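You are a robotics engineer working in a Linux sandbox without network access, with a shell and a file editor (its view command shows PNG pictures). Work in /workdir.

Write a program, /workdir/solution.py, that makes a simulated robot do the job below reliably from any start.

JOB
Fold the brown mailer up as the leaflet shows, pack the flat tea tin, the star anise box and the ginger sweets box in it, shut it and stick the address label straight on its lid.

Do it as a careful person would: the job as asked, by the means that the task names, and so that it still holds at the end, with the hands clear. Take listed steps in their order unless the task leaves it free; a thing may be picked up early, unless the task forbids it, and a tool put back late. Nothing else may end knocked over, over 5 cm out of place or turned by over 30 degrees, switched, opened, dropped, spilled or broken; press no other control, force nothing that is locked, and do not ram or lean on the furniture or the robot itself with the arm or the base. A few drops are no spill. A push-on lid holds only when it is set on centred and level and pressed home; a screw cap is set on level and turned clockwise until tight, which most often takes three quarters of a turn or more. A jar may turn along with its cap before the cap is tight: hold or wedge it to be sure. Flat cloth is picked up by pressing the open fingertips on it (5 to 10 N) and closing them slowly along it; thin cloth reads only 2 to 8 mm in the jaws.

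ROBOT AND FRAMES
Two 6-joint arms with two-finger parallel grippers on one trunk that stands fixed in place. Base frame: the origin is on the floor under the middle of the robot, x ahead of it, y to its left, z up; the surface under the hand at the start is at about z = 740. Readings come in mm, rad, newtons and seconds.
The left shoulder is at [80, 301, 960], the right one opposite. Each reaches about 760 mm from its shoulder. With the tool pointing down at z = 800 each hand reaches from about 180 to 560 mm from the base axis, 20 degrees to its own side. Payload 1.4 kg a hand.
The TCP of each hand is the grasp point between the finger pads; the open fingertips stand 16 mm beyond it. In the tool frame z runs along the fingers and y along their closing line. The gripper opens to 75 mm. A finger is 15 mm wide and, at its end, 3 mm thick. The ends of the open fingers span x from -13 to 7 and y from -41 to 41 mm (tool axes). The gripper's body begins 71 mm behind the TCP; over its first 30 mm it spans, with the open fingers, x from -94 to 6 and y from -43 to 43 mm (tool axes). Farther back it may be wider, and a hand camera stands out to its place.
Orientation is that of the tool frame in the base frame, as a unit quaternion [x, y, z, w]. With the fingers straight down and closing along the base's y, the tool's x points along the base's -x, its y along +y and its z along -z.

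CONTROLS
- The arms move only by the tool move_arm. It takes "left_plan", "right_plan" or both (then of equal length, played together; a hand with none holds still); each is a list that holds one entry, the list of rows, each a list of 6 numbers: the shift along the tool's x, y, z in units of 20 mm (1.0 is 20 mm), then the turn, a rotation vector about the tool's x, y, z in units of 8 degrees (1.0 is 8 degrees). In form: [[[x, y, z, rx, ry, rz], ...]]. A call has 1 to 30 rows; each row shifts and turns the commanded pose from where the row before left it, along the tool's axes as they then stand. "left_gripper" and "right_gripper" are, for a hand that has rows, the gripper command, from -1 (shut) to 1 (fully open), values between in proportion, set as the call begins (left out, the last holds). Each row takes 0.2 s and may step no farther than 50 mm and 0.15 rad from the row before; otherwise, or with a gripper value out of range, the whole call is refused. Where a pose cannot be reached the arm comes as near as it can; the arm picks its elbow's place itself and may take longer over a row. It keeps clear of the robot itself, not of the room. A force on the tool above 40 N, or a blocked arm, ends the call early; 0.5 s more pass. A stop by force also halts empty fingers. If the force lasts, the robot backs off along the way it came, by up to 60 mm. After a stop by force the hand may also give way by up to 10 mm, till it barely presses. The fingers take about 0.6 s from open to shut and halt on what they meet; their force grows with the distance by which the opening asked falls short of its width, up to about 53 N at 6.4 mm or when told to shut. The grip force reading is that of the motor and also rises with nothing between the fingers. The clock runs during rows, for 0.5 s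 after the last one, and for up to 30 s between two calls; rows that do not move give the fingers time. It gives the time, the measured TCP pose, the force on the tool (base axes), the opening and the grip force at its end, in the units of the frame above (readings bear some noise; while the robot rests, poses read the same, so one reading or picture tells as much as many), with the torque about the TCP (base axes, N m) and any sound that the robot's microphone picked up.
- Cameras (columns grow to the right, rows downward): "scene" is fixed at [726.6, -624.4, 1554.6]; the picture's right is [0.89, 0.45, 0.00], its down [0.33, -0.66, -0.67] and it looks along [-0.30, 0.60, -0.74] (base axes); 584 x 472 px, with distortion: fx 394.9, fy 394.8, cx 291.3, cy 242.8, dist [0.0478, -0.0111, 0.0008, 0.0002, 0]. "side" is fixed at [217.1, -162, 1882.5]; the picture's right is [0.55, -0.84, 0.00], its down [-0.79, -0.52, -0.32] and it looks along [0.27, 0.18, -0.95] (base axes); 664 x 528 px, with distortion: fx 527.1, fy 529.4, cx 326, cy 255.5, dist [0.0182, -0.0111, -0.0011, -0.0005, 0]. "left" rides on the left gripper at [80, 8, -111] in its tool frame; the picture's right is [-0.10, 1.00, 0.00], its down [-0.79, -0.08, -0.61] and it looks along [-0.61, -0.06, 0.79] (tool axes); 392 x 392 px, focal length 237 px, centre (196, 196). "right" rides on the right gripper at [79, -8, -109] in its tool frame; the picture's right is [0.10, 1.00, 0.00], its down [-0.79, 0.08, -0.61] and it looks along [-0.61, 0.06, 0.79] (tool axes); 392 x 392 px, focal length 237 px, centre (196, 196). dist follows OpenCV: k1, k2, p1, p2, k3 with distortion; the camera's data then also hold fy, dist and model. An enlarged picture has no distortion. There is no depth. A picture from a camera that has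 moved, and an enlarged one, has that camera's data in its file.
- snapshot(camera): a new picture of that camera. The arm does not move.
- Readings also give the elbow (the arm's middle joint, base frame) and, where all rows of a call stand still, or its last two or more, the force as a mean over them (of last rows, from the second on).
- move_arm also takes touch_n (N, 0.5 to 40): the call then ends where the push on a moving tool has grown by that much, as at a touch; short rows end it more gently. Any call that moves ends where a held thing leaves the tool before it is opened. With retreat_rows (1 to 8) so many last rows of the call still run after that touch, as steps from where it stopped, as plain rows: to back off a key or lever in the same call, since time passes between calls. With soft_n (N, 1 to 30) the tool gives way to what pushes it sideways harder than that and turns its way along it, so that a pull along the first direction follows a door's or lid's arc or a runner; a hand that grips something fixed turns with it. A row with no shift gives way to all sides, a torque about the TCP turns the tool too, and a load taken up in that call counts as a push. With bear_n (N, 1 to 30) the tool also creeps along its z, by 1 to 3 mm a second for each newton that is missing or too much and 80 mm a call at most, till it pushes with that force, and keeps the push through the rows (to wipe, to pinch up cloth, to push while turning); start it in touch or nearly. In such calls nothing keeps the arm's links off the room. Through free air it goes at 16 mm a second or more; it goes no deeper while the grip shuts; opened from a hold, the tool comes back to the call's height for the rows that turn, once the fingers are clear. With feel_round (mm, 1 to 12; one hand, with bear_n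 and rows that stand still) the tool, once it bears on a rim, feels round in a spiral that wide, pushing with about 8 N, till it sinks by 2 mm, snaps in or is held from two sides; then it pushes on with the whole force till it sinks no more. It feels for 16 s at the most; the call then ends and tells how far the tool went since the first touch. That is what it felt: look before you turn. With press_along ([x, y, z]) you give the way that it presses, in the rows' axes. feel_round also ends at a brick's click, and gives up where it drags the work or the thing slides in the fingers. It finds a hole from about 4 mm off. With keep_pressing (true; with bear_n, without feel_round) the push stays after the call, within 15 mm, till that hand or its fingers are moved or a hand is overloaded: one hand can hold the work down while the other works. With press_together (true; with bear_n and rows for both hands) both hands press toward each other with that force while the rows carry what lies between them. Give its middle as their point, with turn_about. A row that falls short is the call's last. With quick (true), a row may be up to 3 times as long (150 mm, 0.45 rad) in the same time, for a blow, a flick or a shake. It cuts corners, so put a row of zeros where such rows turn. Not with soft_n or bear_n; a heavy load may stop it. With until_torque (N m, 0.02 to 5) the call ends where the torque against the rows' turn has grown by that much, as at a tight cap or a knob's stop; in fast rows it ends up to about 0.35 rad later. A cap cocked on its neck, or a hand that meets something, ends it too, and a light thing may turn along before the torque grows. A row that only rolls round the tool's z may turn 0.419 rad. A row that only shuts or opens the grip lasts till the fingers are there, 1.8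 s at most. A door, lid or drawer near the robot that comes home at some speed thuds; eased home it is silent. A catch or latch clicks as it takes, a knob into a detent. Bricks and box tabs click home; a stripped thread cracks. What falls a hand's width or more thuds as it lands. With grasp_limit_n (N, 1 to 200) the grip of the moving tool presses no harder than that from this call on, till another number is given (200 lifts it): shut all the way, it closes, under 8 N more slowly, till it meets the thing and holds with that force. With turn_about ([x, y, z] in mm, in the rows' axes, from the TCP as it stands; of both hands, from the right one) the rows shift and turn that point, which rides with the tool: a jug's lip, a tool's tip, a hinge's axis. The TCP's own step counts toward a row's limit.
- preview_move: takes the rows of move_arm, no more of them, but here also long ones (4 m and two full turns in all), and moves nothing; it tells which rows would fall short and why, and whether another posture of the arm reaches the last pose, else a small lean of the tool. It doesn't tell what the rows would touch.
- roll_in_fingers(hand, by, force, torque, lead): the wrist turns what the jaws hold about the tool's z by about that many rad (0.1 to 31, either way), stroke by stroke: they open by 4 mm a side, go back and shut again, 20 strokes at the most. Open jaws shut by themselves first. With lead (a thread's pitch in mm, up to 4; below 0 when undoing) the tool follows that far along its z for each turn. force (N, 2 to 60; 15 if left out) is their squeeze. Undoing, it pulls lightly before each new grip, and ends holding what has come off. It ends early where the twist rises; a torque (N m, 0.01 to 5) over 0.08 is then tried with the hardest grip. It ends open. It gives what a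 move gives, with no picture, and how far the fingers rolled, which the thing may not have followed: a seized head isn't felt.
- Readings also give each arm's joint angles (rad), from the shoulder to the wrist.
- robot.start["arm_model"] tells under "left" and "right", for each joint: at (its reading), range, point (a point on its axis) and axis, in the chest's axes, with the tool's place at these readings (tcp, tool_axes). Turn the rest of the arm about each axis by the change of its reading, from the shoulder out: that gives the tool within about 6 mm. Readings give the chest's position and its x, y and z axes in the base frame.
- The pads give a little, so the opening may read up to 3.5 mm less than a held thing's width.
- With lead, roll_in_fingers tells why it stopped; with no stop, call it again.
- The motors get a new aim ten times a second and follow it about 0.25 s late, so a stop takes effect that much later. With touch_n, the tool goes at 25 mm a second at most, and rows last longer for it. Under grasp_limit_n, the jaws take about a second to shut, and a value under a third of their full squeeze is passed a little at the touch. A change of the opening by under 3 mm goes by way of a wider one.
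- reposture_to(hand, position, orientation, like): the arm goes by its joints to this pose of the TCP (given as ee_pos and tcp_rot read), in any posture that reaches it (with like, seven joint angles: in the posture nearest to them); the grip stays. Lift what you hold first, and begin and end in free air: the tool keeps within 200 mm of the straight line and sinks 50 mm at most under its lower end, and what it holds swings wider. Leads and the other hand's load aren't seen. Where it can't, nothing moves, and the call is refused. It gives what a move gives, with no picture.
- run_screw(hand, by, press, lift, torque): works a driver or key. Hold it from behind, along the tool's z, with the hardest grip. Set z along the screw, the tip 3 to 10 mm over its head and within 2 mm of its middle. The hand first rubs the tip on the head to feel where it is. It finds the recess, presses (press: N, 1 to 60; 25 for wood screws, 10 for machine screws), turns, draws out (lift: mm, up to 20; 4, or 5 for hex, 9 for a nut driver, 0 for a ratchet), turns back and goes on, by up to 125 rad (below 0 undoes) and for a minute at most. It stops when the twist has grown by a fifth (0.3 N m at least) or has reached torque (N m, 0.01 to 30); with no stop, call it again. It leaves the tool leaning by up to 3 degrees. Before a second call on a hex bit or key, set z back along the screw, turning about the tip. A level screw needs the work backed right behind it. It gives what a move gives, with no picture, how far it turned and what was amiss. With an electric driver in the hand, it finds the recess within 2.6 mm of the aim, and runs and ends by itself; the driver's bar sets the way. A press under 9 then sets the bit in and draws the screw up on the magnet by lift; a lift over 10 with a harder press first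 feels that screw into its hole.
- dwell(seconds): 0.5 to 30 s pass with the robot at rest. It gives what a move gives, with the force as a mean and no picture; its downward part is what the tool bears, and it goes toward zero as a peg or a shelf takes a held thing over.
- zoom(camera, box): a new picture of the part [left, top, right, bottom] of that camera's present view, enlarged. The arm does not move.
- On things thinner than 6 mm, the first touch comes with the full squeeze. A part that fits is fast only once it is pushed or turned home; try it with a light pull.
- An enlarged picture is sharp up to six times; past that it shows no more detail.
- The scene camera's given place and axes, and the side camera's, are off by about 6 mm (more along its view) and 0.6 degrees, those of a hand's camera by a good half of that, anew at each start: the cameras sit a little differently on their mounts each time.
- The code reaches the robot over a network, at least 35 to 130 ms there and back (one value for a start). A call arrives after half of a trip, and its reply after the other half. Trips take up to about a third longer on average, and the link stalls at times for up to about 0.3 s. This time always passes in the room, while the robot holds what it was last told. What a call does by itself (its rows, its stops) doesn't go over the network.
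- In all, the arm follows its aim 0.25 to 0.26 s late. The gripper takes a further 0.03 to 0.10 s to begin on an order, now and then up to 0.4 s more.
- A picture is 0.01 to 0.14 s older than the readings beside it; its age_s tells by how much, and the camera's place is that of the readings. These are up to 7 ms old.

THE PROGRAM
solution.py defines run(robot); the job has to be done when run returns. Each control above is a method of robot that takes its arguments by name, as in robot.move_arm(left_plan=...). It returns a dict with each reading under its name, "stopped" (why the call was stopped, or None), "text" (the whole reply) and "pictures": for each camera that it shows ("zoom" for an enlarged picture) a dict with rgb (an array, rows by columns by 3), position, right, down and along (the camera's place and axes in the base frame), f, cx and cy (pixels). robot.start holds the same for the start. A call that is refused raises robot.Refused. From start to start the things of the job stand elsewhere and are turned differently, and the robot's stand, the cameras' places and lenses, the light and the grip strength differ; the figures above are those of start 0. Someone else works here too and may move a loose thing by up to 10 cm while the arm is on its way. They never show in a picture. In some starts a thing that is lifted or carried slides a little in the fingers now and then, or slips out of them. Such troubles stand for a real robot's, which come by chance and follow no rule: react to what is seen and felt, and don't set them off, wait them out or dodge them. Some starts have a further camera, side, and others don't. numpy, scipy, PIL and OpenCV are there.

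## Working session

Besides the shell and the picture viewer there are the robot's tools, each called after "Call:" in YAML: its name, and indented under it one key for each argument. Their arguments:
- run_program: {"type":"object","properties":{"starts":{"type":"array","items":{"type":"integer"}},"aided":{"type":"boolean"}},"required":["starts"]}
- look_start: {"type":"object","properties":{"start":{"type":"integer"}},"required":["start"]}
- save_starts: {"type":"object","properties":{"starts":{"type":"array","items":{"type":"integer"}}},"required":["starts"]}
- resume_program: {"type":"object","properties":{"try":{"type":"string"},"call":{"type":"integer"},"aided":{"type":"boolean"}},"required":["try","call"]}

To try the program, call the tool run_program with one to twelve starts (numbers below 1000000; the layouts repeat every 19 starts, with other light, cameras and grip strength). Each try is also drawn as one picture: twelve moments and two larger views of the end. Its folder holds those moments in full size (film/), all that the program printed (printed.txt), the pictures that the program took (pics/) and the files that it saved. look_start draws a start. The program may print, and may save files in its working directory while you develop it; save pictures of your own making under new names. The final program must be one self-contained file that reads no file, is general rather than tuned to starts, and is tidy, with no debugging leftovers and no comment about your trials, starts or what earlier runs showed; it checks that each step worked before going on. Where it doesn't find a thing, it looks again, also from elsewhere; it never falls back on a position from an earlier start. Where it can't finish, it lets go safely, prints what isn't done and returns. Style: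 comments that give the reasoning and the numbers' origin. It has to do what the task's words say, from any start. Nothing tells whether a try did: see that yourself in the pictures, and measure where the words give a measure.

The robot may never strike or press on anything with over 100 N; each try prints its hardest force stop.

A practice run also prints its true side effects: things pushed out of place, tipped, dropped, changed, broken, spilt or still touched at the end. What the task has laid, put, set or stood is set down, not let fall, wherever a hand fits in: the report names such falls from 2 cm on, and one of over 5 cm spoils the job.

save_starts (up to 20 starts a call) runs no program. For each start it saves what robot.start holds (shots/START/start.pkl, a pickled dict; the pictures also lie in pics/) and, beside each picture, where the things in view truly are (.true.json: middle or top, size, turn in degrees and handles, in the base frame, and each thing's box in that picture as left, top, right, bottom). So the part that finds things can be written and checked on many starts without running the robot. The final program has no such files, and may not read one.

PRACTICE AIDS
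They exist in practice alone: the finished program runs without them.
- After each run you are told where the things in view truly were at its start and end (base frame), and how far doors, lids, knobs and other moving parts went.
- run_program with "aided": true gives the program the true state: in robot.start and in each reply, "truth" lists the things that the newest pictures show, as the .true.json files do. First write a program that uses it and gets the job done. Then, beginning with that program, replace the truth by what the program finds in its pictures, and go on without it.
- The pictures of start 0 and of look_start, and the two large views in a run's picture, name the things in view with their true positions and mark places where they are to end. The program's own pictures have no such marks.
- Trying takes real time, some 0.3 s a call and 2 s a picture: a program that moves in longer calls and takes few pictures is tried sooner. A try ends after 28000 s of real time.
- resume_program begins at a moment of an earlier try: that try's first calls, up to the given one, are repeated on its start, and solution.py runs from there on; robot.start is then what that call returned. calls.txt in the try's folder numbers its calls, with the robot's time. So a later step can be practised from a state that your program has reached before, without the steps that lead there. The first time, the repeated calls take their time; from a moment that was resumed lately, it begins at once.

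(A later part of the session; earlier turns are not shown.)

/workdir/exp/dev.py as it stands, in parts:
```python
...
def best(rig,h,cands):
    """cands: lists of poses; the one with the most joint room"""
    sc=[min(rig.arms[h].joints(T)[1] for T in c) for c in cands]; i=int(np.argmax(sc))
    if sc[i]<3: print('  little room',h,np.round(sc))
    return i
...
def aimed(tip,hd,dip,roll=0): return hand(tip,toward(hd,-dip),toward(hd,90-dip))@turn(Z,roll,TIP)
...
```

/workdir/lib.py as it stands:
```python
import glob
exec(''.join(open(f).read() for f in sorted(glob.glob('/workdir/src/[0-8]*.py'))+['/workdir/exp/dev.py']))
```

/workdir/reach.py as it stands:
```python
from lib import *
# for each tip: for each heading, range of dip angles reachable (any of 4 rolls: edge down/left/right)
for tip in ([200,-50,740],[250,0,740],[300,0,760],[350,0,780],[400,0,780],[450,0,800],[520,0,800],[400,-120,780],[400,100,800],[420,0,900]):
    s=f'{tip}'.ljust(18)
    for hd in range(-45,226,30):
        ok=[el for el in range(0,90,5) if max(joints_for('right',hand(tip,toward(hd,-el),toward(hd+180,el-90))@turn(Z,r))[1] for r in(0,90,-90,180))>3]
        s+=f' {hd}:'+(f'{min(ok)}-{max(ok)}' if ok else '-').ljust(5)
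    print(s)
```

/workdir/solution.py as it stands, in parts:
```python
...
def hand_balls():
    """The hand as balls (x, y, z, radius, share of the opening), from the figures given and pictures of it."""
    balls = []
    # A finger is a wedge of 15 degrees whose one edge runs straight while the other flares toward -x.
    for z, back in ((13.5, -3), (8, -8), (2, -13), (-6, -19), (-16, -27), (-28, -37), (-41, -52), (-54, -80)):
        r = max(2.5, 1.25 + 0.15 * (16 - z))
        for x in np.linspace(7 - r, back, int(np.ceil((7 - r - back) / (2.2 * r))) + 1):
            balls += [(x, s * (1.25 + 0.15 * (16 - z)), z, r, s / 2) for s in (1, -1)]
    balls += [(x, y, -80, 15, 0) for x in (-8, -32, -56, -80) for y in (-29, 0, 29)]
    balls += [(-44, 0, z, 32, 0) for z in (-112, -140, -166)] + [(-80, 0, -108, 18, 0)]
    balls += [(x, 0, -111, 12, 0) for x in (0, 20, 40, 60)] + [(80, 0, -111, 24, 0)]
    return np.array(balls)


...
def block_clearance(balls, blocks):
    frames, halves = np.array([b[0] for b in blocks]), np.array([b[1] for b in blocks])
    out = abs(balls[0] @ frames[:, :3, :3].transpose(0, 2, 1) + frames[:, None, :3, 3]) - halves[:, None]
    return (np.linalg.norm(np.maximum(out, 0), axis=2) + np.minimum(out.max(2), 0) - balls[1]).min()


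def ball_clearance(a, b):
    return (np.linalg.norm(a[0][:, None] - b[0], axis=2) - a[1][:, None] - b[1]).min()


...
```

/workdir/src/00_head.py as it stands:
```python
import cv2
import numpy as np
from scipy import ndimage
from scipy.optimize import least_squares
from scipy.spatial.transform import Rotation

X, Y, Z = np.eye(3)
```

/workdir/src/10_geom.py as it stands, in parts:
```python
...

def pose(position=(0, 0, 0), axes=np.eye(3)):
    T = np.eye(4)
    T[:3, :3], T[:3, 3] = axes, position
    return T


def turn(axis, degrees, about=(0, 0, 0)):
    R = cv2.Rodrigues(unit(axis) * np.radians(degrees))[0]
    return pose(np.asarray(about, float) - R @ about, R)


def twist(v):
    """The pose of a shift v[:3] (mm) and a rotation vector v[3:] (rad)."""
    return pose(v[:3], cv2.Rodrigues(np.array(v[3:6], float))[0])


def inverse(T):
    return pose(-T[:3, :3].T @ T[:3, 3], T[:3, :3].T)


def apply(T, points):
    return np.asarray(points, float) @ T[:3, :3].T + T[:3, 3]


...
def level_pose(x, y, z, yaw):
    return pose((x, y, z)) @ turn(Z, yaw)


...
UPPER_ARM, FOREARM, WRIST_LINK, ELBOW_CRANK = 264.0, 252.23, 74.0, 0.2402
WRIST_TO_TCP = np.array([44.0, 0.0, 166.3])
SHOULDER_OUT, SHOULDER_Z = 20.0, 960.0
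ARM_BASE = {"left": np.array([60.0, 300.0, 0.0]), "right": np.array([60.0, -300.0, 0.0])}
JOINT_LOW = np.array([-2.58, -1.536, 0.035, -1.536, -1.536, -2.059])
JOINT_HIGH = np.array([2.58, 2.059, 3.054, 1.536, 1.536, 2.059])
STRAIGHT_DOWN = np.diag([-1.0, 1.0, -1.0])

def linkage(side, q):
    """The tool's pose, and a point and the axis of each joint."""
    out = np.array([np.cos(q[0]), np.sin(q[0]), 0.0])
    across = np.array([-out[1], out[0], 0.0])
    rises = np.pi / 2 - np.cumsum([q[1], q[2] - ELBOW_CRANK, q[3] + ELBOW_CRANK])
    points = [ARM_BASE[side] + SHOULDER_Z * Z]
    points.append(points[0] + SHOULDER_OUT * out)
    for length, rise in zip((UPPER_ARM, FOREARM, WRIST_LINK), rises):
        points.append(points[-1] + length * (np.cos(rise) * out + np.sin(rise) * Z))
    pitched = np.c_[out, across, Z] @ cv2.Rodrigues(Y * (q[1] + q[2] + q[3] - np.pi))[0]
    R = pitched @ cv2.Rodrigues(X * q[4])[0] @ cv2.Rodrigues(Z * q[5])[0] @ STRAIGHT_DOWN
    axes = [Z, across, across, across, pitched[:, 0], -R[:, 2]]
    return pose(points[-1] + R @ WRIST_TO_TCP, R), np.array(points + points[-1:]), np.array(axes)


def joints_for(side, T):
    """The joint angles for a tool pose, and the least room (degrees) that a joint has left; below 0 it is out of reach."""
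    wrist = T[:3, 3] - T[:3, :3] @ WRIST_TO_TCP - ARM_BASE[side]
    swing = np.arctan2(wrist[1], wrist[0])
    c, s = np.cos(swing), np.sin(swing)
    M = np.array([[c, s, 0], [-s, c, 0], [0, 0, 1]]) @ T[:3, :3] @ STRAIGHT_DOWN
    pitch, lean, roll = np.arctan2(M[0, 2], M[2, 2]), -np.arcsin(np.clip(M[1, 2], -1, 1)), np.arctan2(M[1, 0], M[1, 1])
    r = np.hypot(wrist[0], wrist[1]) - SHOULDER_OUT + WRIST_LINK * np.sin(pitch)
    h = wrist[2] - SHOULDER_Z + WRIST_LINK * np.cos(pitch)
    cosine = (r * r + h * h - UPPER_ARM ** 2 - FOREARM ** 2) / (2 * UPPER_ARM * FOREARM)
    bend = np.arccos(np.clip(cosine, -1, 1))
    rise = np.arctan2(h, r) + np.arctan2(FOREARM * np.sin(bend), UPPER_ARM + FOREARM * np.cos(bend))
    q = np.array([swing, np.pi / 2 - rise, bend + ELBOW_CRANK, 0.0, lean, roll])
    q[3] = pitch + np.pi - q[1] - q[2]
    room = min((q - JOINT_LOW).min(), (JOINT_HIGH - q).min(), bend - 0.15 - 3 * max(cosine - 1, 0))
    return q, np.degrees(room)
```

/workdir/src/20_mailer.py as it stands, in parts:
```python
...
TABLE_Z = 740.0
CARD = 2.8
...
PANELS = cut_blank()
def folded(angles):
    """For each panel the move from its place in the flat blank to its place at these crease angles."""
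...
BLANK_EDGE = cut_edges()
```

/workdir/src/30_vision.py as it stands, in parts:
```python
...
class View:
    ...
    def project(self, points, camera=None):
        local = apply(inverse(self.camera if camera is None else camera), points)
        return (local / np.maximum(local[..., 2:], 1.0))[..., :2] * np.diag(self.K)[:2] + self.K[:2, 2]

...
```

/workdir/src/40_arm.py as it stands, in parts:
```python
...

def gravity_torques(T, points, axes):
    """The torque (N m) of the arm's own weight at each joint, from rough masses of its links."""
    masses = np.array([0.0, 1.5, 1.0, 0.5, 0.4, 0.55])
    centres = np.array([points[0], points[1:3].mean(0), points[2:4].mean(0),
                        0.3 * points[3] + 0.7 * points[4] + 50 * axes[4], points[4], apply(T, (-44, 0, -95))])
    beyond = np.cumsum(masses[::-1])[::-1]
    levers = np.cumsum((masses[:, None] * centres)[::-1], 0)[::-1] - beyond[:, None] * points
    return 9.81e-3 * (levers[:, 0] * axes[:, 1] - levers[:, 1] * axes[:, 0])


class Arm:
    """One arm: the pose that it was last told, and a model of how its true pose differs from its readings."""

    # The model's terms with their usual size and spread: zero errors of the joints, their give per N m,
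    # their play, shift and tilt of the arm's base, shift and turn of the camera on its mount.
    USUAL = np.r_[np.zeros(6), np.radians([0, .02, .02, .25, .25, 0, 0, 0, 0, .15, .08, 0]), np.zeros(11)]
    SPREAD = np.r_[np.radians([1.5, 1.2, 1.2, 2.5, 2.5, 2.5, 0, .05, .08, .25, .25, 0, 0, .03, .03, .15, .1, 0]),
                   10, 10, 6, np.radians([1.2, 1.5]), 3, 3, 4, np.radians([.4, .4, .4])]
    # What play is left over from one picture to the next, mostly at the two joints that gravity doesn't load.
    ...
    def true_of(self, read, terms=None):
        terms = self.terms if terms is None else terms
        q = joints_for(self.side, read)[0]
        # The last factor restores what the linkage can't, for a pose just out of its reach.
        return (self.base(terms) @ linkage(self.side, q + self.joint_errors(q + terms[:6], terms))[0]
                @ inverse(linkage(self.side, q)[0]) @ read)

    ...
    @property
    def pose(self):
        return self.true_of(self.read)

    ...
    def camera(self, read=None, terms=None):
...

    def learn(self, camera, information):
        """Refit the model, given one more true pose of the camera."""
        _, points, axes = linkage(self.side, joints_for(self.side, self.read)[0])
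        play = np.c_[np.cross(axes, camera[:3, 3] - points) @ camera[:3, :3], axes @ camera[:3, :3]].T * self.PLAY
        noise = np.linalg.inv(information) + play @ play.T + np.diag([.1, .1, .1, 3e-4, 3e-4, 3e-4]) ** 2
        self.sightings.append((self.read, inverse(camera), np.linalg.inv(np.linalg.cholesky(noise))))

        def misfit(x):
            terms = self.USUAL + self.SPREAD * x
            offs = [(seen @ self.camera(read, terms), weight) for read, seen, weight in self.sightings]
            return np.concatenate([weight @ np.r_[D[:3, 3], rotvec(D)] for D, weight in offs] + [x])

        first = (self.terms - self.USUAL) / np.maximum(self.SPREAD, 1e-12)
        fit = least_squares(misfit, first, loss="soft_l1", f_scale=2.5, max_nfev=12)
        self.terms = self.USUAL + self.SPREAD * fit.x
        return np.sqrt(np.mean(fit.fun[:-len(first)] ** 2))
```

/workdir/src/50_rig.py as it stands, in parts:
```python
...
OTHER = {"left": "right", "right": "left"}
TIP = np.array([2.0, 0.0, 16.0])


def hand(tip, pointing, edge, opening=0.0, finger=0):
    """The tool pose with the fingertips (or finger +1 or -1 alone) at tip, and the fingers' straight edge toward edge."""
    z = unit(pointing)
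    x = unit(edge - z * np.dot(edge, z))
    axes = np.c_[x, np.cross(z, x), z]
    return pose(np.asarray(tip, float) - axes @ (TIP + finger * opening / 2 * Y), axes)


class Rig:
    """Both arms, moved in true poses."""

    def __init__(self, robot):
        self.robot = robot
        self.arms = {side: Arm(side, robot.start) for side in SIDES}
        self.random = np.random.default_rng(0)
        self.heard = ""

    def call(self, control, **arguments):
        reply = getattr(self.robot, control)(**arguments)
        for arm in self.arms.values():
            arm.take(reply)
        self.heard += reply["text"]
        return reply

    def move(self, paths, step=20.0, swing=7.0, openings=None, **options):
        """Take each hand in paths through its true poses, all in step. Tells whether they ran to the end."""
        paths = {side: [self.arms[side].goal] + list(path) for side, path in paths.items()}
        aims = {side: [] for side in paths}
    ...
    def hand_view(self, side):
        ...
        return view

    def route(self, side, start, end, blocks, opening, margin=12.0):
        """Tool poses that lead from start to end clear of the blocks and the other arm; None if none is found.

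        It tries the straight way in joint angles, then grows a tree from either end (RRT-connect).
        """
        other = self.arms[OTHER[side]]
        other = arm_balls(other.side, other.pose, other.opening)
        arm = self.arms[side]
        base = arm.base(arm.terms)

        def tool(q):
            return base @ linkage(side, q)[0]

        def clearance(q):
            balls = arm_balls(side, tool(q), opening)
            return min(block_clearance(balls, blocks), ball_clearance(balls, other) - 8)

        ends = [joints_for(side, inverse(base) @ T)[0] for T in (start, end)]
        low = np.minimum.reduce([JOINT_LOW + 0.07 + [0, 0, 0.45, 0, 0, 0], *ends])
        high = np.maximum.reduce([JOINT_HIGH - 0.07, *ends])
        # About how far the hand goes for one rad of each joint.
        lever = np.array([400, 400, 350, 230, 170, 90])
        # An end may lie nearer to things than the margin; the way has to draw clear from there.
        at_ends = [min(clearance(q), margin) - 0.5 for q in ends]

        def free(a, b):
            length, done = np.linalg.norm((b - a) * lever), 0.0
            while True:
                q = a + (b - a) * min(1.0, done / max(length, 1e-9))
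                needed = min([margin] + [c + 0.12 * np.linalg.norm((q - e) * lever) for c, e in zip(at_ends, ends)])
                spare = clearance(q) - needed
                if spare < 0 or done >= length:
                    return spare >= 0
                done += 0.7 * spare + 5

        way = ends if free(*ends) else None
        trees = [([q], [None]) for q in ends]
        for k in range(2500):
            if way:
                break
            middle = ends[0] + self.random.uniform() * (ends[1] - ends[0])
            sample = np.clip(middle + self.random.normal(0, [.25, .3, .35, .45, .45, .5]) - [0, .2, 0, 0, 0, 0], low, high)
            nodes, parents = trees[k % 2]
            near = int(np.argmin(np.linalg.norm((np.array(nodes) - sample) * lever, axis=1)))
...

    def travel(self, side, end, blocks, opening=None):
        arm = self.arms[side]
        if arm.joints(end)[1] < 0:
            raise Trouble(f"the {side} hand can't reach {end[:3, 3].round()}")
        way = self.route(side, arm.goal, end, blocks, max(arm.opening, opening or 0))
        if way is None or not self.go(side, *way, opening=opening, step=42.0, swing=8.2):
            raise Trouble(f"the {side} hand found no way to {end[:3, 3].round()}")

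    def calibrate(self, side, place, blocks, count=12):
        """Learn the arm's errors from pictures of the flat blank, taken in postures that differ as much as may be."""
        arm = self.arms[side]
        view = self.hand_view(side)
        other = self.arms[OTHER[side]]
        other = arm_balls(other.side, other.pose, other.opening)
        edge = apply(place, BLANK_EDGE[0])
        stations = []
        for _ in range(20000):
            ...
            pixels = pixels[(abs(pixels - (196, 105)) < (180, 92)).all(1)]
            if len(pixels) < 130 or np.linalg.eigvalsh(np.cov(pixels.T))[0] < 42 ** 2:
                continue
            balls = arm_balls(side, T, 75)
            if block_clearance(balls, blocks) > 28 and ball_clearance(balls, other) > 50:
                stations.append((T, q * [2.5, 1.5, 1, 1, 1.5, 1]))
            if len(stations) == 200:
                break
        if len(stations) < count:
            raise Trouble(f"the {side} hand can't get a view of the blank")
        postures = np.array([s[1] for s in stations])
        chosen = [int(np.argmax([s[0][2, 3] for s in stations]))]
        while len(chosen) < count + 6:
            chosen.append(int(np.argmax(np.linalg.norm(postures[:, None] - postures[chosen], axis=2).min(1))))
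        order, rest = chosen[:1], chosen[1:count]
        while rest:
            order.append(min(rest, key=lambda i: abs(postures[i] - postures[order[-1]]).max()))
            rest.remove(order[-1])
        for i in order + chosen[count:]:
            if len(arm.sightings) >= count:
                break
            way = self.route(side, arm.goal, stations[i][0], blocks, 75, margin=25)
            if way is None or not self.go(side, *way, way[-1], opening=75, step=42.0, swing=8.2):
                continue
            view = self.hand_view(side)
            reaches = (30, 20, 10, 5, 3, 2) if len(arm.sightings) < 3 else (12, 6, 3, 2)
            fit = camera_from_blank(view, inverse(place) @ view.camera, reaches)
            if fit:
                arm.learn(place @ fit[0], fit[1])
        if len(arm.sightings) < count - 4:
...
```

```bash
cd /workdir && mkdir -p old && mv cal*.py cal_out.pkl geo0.py kin0.py reach.py rect*.py old/ && cp -r src old/src0 && python3 - <<'E'
s=open('src/10_geom.py').read()
a=s.index('def pose('); b=s.index('def turn(')
s=s[:a]+'''def pose(position=(0, 0, 0), axes=np.eye(3)):
    T = np.zeros(np.broadcast_shapes(np.shape(position)[:-1], np.shape(axes)[:-2]) + (4, 4))
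    T[..., :3, :3], T[..., :3, 3], T[..., 3, 3] = axes, position, 1
    return T


def spin(k, angles):
    """Rotations about the k-th axis by an array of angles (rad)."""
    R = np.zeros(np.shape(angles) + (3, 3))
    i, j = (k + 1) % 3, (k + 2) % 3
    R[..., k, k], R[..., i, i], R[..., j, i] = 1, np.cos(angles), np.sin(angles)
    R[..., j, j], R[..., i, j] = R[..., i, i], -R[..., j, i]
    return R


'''+s[b:]
a=s.index('def linkage(')
s=s[:a]+'''def linkage(side, q):
    """The tool's pose, and a point and the axis of each joint, for one set of joint angles or many."""
    swung = spin(2, q[..., 0])
    upper = swung @ spin(1, q[..., 1])
    fore = upper @ spin(1, q[..., 2] - ELBOW_CRANK)
    pitched = fore @ spin(1, q[..., 3] + ELBOW_CRANK - np.pi)
    R = pitched @ spin(0, q[..., 4]) @ spin(2, q[..., 5]) @ STRAIGHT_DOWN
    links = [SHOULDER_Z * swung[..., 2], SHOULDER_OUT * swung[..., 0], UPPER_ARM * upper[..., 2],
             FOREARM * fore[..., 2], -WRIST_LINK * pitched[..., 2], 0 * R[..., 2]]
    points = ARM_BASE[side] + np.cumsum(np.stack(links, -2), -2)
    axes = np.stack([swung[..., 2]] + 3 * [swung[..., 1]] + [pitched[..., 0], -R[..., 2]], -2)
    return pose(points[..., 5, :] + R @ WRIST_TO_TCP, R), points, axes


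def joints_for(side, T):
    """The joint angles for tool poses, and the least room (degrees) that a joint has left; below 0 it is out of reach."""
    x, y, z = np.moveaxis(T[..., :3, 3] - T[..., :3, :3] @ WRIST_TO_TCP - ARM_BASE[side], -1, 0)
    swing = np.arctan2(y, x)
    M = spin(2, -swing) @ T[..., :3, :3] @ STRAIGHT_DOWN
    pitch, roll = np.arctan2(M[..., 0, 2], M[..., 2, 2]), np.arctan2(M[..., 1, 0], M[..., 1, 1])
    lean = -np.arcsin(np.clip(M[..., 1, 2], -1, 1))
    r = np.hypot(x, y) - SHOULDER_OUT + WRIST_LINK * np.sin(pitch)
    h = z - SHOULDER_Z + WRIST_LINK * np.cos(pitch)
    cosine = (r * r + h * h - UPPER_ARM ** 2 - FOREARM ** 2) / (2 * UPPER_ARM * FOREARM)
    bend = np.arccos(np.clip(cosine, -1, 1))
    shoulder = np.pi / 2 - np.arctan2(h, r) - np.arctan2(FOREARM * np.sin(bend), UPPER_ARM + FOREARM * np.cos(bend))
    elbow = bend + ELBOW_CRANK
    q = np.stack([swing, shoulder, elbow, pitch + np.pi - shoulder - elbow, lean, roll], -1)
    stretch = bend - 0.15 - 3 * np.maximum(cosine - 1, 0)
    return q, np.degrees(np.minimum(np.minimum(q - JOINT_LOW, JOINT_HIGH - q).min(-1), stretch))
'''
open('src/10_geom.py','w').write(s)

s=open('src/40_arm.py').read()
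a=s.index('def gravity_torques'); b=s.index('class Arm')
s=s[:a]+'''TIP = np.array([2.0, 0.0, 16.0])
# N m per rad, from how far each joint trails its aim under a known force.
JOINT_STIFFNESS = np.array([300.0, 400.0, 250.0, 22.0, 18.0, 10.0])


def gravity_torques(T, points, axes):
    """The torque (N m) of the arm's own weight at each joint, from rough masses of its links."""
    masses = np.array([0.0, 1.5, 1.0, 0.5, 0.4, 0.55])[:, None]
    p = np.moveaxis(points, -2, 0)
    centres = np.stack([p[0], (p[1] + p[2]) / 2, (p[2] + p[3]) / 2, 0.3 * p[3] + 0.7 * p[4] + 50 * axes[..., 4, :],
                        p[4], T[..., :3, :] @ (-44, 0, -95, 1)], -2)
    beyond = np.triu(np.ones((6, 6)))
    levers = beyond @ (masses * centres) - (beyond @ masses) * points
    return 9.81e-3 * (levers[..., 0] * axes[..., 1] - levers[..., 1] * axes[..., 0])


def pressing(side, T, force):
    """The pose to aim at so that the soft joints leave the tool at T and its tip pushes with this force."""
    q = joints_for(side, T)[0]
    there, points, axes = linkage(side, q)
    torques = np.sum(axes * np.cross(apply(T, TIP) - points, force), 1) / 1000
    return linkage(side, q + torques / JOINT_STIFFNESS)[0] @ inverse(there) @ T


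'''+s[b:]
s=s.replace("@ inverse(linkage(self.side, q)[0]) @ read)","@ np.linalg.inv(linkage(self.side, q)[0]) @ read)")
a=s.index('        def misfit(x):'); b=s.index('        first = (self.terms')
s=s[:a]+'''        reads, seen, weights = map(np.array, zip(*self.sightings))

        def misfit(x):
            D = seen @ self.camera(reads, self.USUAL + self.SPREAD * x)
            offs = np.c_[D[:, :3, 3], Rotation.from_matrix(D[:, :3, :3]).as_rotvec()]
            return np.r_[(weights @ offs[..., None]).ravel(), x]

'''+s[b:]
s=s.replace("np.linalg.cholesky(noise))))\n\n        reads","np.linalg.cholesky(noise))))\n        reads")
open('src/40_arm.py','w').write(s)
E
cat > src/45_room.py <<'E'


# ---------------------------------------------------------------- keeping clear

def hand_balls():
    """The hand as balls (x, y, z, radius, share of the opening), from the figures given and pictures of it."""
    balls = []
    # A finger is a wedge of 15 degrees whose one edge runs straight while the other flares toward -x.
    for z, back in ((13.5, -3), (8, -8), (2, -13), (-6, -19), (-16, -27), (-28, -37), (-41, -52), (-54, -80)):
        r = max(2.5, 1.25 + 0.15 * (16 - z))
        for x in np.linspace(7 - r, back, int(np.ceil((7 - r - back) / (2.2 * r))) + 1):
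            balls += [(x, s * (1.25 + 0.15 * (16 - z)), z, r, s / 2) for s in (1, -1)]
    balls += [(x, y, -80, 15, 0) for x in (-8, -32, -56, -80) for y in (-29, 0, 29)]
    balls += [(-44, 0, z, 32, 0) for z in (-112, -140, -166)] + [(-80, 0, -108, 18, 0)]
    balls += [(x, 0, -111, 12, 0) for x in (0, 20, 40, 60)] + [(80, 0, -111, 24, 0)]
    return np.array(balls)


HAND_BALLS = hand_balls()
# So many balls come first that make up the fingers' ends, which may touch the work.
FINGER_ENDS = int((HAND_BALLS[:, 2] > -20).sum())
# The clearance that each ball would like: little at the fingertips, whose place is known best.
ELBOW_ROOM = np.r_[np.minimum(4 + 0.2 * (16 - HAND_BALLS[:, 2]), 20), [25] * 12]
# The skin of the shut fingers' ends.
FINGER_SKIN = np.array([(x, y, 16 - s) for s in np.arange(0, 40, 2.0) for x in np.linspace(-3 - 0.84 * s, 7, 3 + int(s / 10))
                        for y in (-2.6 - 0.27 * s, 2.6 + 0.27 * s)])


def arm_balls(side, T, opening):
    """Middles and radii of balls that cover the whole arm with its tool at T (one pose or many)."""
    _, p, axes = linkage(side, joints_for(side, T)[0])
    local = HAND_BALLS[:, :3] + np.outer(HAND_BALLS[:, 4] * opening, Y)
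    hand = local @ np.swapaxes(T[..., :3, :3], -1, -2) + T[..., None, :3, 3]
    p, lean = np.moveaxis(p, -2, 0), axes[..., 4, :]
    wrist = [p[4] + 62 * lean, (p[3] + p[4]) / 2 + 40 * lean]
    links = [p[k] + t * (p[k + 1] - p[k]) for k in (1, 2) for t in (0.2, 0.4, 0.6, 0.8, 1.0)]
    return np.concatenate([hand, np.stack(wrist + links, -2)], -2), np.r_[HAND_BALLS[:, 3], [40] * 12]


class Prism:
    """An obstacle: a convex outline in the frame T, between two heights."""

    def __init__(self, T, outline, low, high):
        self.frame, self.half = T @ pose((0, 0, (low + high) / 2)), (high - low) / 2
        self.outline = cv2.convexHull(np.array(outline, np.float32))[:, 0]
        edges = np.roll(self.outline, -1, 0) - self.outline
        self.normals = edges[:, ::-1] * (1, -1) / np.linalg.norm(edges, axis=1, keepdims=True)
        self.offsets = np.sum(self.normals * self.outline, 1)

    def distance(self, points):
        local = apply(inverse(self.frame), points.reshape(-1, 3)).T
        aside, above = (self.normals @ local[:2] - self.offsets[:, None]).max(0), abs(local[2]) - self.half
        outside = np.sqrt(np.maximum(aside, 0) ** 2 + np.maximum(above, 0) ** 2)
        return (outside + np.minimum(np.maximum(aside, above), 0)).reshape(points.shape[:-1])


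class Balls:
    """An arm as an obstacle to the other one."""

    def __init__(self, middles, radii):
        self.groups = [(cKDTree(middles[radii == r]), r) for r in np.unique(radii[radii > 11.9])]
        self.groups += [(cKDTree(middles[(radii > low) & (radii <= high)]), high - 1) for low, high in ((0, 5), (5, 11.9))]
        self.all = cKDTree(middles)

    def distance(self, points):
        distance = np.full(points.shape[:-1], 80.0)
        near = self.all.query(points, distance_upper_bound=120, eps=0.2)[0] < 120
        distance[near] = np.min([tree.query(points[near])[0] - r for tree, r in self.groups], 0)
        return distance


def block(T, low, high):
    return Prism(T, [(x, y) for x in (low[0], high[0]) for y in (low[1], high[1])], low[2], high[2])


def panel_prisms(place, angles):
    return {name: Prism(place @ move, PANELS[name][3], 0, CARD) for name, move in folded(angles).items()}


def clearance(side, T, opening, obstacles):
    middles, radii = arm_balls(side, T, opening)
    return np.min([(o.distance(middles) - radii).min(-1) for o in obstacles.values()], 0)


def strain(side, poses, opening, obstacles, touching=()):
    """A cost for each pose: 0 with room all round, about 1 for each thing that it grazes, and far more for a clash."""
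    room = joints_for(side, poses)[1]
    cost = np.where(room < 0, 1e4, 1.5 * np.maximum(1 - room / 22, 0) ** 2 + np.maximum(8 - room, 0) ** 2)
    middles, radii = arm_balls(side, poses[room >= 0], opening)
    for name, obstacle in obstacles.items():
        clear = obstacle.distance(middles) - radii
        each = np.clip(1 - clear / ELBOW_ROOM, 0, 1) ** 2 + np.maximum(-clear, 0)
        cost[room >= 0] += 2 * each[:, FINGER_ENDS:].max(1) + (name not in touching) * each[:, :FINGER_ENDS].max(1)
    return cost


def stances():
    """Orientations of a hand about 14 degrees apart that point level or down, and the neighbours of each."""
    axes = [spin(2, a) @ spin(1, np.radians(90 + dip)) @ spin(2, np.radians(np.arange(0, 360, 15)))
            for dip in (90, 78, 66, 54, 43, 32, 21, 10)
            for a in np.linspace(0, 2 * np.pi, int(26 * np.cos(np.radians(dip))) + 1, endpoint=False)]
    axes = np.concatenate(axes)
    apart, neighbours = cKDTree(axes.reshape(-1, 9)).query(axes.reshape(-1, 9), 24)
    return axes, neighbours, np.degrees(apart / np.sqrt(2))


STANCES, NEIGHBOURS, APART = stances()

# The table, the slab that carries the arms and the mast on it, with the room that the robot keeps round them.
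FURNITURE = {"table": block(np.eye(4), (-500, -2000, 0), (2000, 2000, TABLE_Z)),
             "slab": block(np.eye(4), (-70, -430, 810), (182, 430, 870)),
             "mast": block(np.eye(4), (-100, -60, 0), (40, 60, 1700))}
E
sed -i 's/^from scipy.spatial.transform/from scipy.spatial import cKDTree\nfrom scipy.spatial.transform/' src/00_head.py
python3 - <<'E'
s=open('/workdir/src/50_rig.py').read()
s=s.replace('TIP = np.array([2.0, 0.0, 16.0])\n','')
s=s.replace('''        self.heard = ""

''','''        self.heard = ""
        # What is known of the room: the mailer's place and crease angles, and the other things as obstacles.
        self.place, self.angles, self.things = None, {}, {}

    def obstacles(self, side, place=None, angles=None):
        other = self.arms[OTHER[side]]
        found = {**FURNITURE, **self.things, "arm": Balls(*arm_balls(other.side, other.pose, other.opening))}
        if self.place is not None:
            found.update(panel_prisms(self.place if place is None else place, angles or self.angles))
        return found

''')
s=s.replace('''    def route(self, side, start, end, blocks, opening, margin=12.0):
        """Tool poses that lead from start to end clear of the blocks and the other arm; None if none is found.''','''    def route(self, side, start, end, opening, margin=12.0):
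        """Tool poses that lead from start to end clear of all obstacles; None if none is found.''')
s=s.replace('''        other = self.arms[OTHER[side]]
        other = arm_balls(other.side, other.pose, other.opening)
        arm = self.arms[side]
        base''','''        arm, obstacles = self.arms[side], self.obstacles(side)
        base''')
s=s.replace('''        def clearance(q):
            balls = arm_balls(side, tool(q), opening)
            return min(block_clearance(balls, blocks), ball_clearance(balls, other) - 8)

''','')
a=s.index("        at_ends = ["); b=s.index("        way = ends if free")
s=s[:a]+'''        at_ends = np.minimum(clearance(side, tool(np.array(ends)), opening, obstacles), margin) - 0.5

        def free(a, b):
            q = np.linspace(a, b, int(np.linalg.norm((b - a) * lever) / 8) + 2)
            needed = (at_ends + 0.12 * np.linalg.norm((q[:, None] - ends) * lever, axis=2)).min(1)
            return (clearance(side, tool(q), opening, obstacles) >= np.minimum(needed, margin)).all()

'''+s[b:]
s=s.replace("def travel(self, side, end, blocks, opening=None):","def travel(self, side, end, opening=None):")
s=s.replace("self.route(side, arm.goal, end, blocks, max(","self.route(side, arm.goal, end, max(")
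a=s.index("    def calibrate("); b=s.index("        if len(stations) < count:")
s=s[:a]+'''    def calibrate(self, side, count=12):
        """Learn the arm's errors from pictures of the flat blank, taken in postures that differ as much as may be."""
        arm, place = self.arms[side], self.place
        view = self.hand_view(side)
        edge = apply(place, BLANK_EDGE[0])
        steep = STANCES[STANCES[:, 2, 2] < -0.3]
        poses = pose(self.random.uniform((-220, -220, 45), (220, 220, 160), (20000, 3)) + place[:3, 3],
                     self.random.choice(steep, 20000))

        def shows_blank(T):
            # The lower half of the picture is filled by the gripper.
            pixels = view.project(edge, T @ arm.mount)
            pixels = pixels[(abs(pixels - (196, 105)) < (180, 92)).all(1)]
            return len(pixels) >= 130 and np.linalg.eigvalsh(np.cov(pixels.T))[0] >= 42 ** 2

        poses = np.array([T for T in poses[joints_for(side, poses)[1] > 8] if shows_blank(T)]).reshape(-1, 4, 4)
        stations = poses[clearance(side, poses, 75, self.obstacles(side)) > 28][:200]
'''+s[b:]
s=s.replace("postures = np.array([s[1] for s in stations])","postures = joints_for(side, stations)[0] * [2.5, 1.5, 1, 1, 1.5, 1]")
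s=s.replace("np.argmax([s[0][2, 3] for s in stations])","np.argmax(stations[:, 2, 3])")
s=s.replace("stations[i][0], blocks, 75","stations[i], 75")
open('/workdir/src/50_rig.py','w').write(s)
E
python3 - <<'E'
import time
from lib import *
old={}
exec(''.join(open(f).read() for f in sorted(glob.glob('old/src0/*.py'))),old)
q=np.array([.3,.5,1.2,.4,-.3,.8])
for a,b in zip(linkage('left',q),old['linkage']('left',q)): print(abs(a-b).max())
T=linkage('left',q)[0]; print(joints_for('left',T),old['joints_for']('left',T)); print(gravity_torques(*linkage('left',q))-old['gravity_torques'](*linkage('left',q)))
print(len(STANCES),APART[1500],len(HAND_BALLS),FINGER_ENDS,len(FINGER_SKIN))
P=block(np.eye(4),(0,0,0),(10,10,10)); print(P.distance(np.array([[5,5,5],[15,5,5],[5,-3,14.]])))
B=level_pose(400,0,740,-90); ob={**FURNITURE,**panel_prisms(B,{})}
t=time.time(); c=strain('left',pose((400,50,780),STANCES),0,ob); print(time.time()-t,(c<1e3).sum())
ob['arm']=Balls(*arm_balls('right',aimed((400,0,743),60,50,180),0))
t=time.time(); c=strain('left',pose((400,50,780),STANCES),0,ob); print(time.time()-t,(c<1).sum())
t=time.time(); c=clearance('left',pose((400,50,780),STANCES[:15]),0,ob); print(time.time()-t)
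E
```

```text
5.684341886080802e-14
5.684341886080802e-14
1.1102230246251565e-16
(array([ 0.3,  0.5,  1.2,  0.4, -0.3,  0.8]), np.float64(46.39812224969415)) (array([ 0.3,  0.5,  1.2,  0.4, -0.3,  0.8]), np.float64(46.39812224969415))
[ 0. -0.  0. -0.  0.  0.]
3072 [ 0.  11.  11.8 14.8 14.8 14.8 15.  15.  15.6 15.6 17.4 17.6 17.9 18.1 18.7 18.9 20.3 20.5 20.9 21.6 21.6 21.9 23.9 23.9] 83 38 180
[-5.  5.  5.]
0.13675808906555176 1110
0.31064867973327637 216
0.0057942867279052734
```

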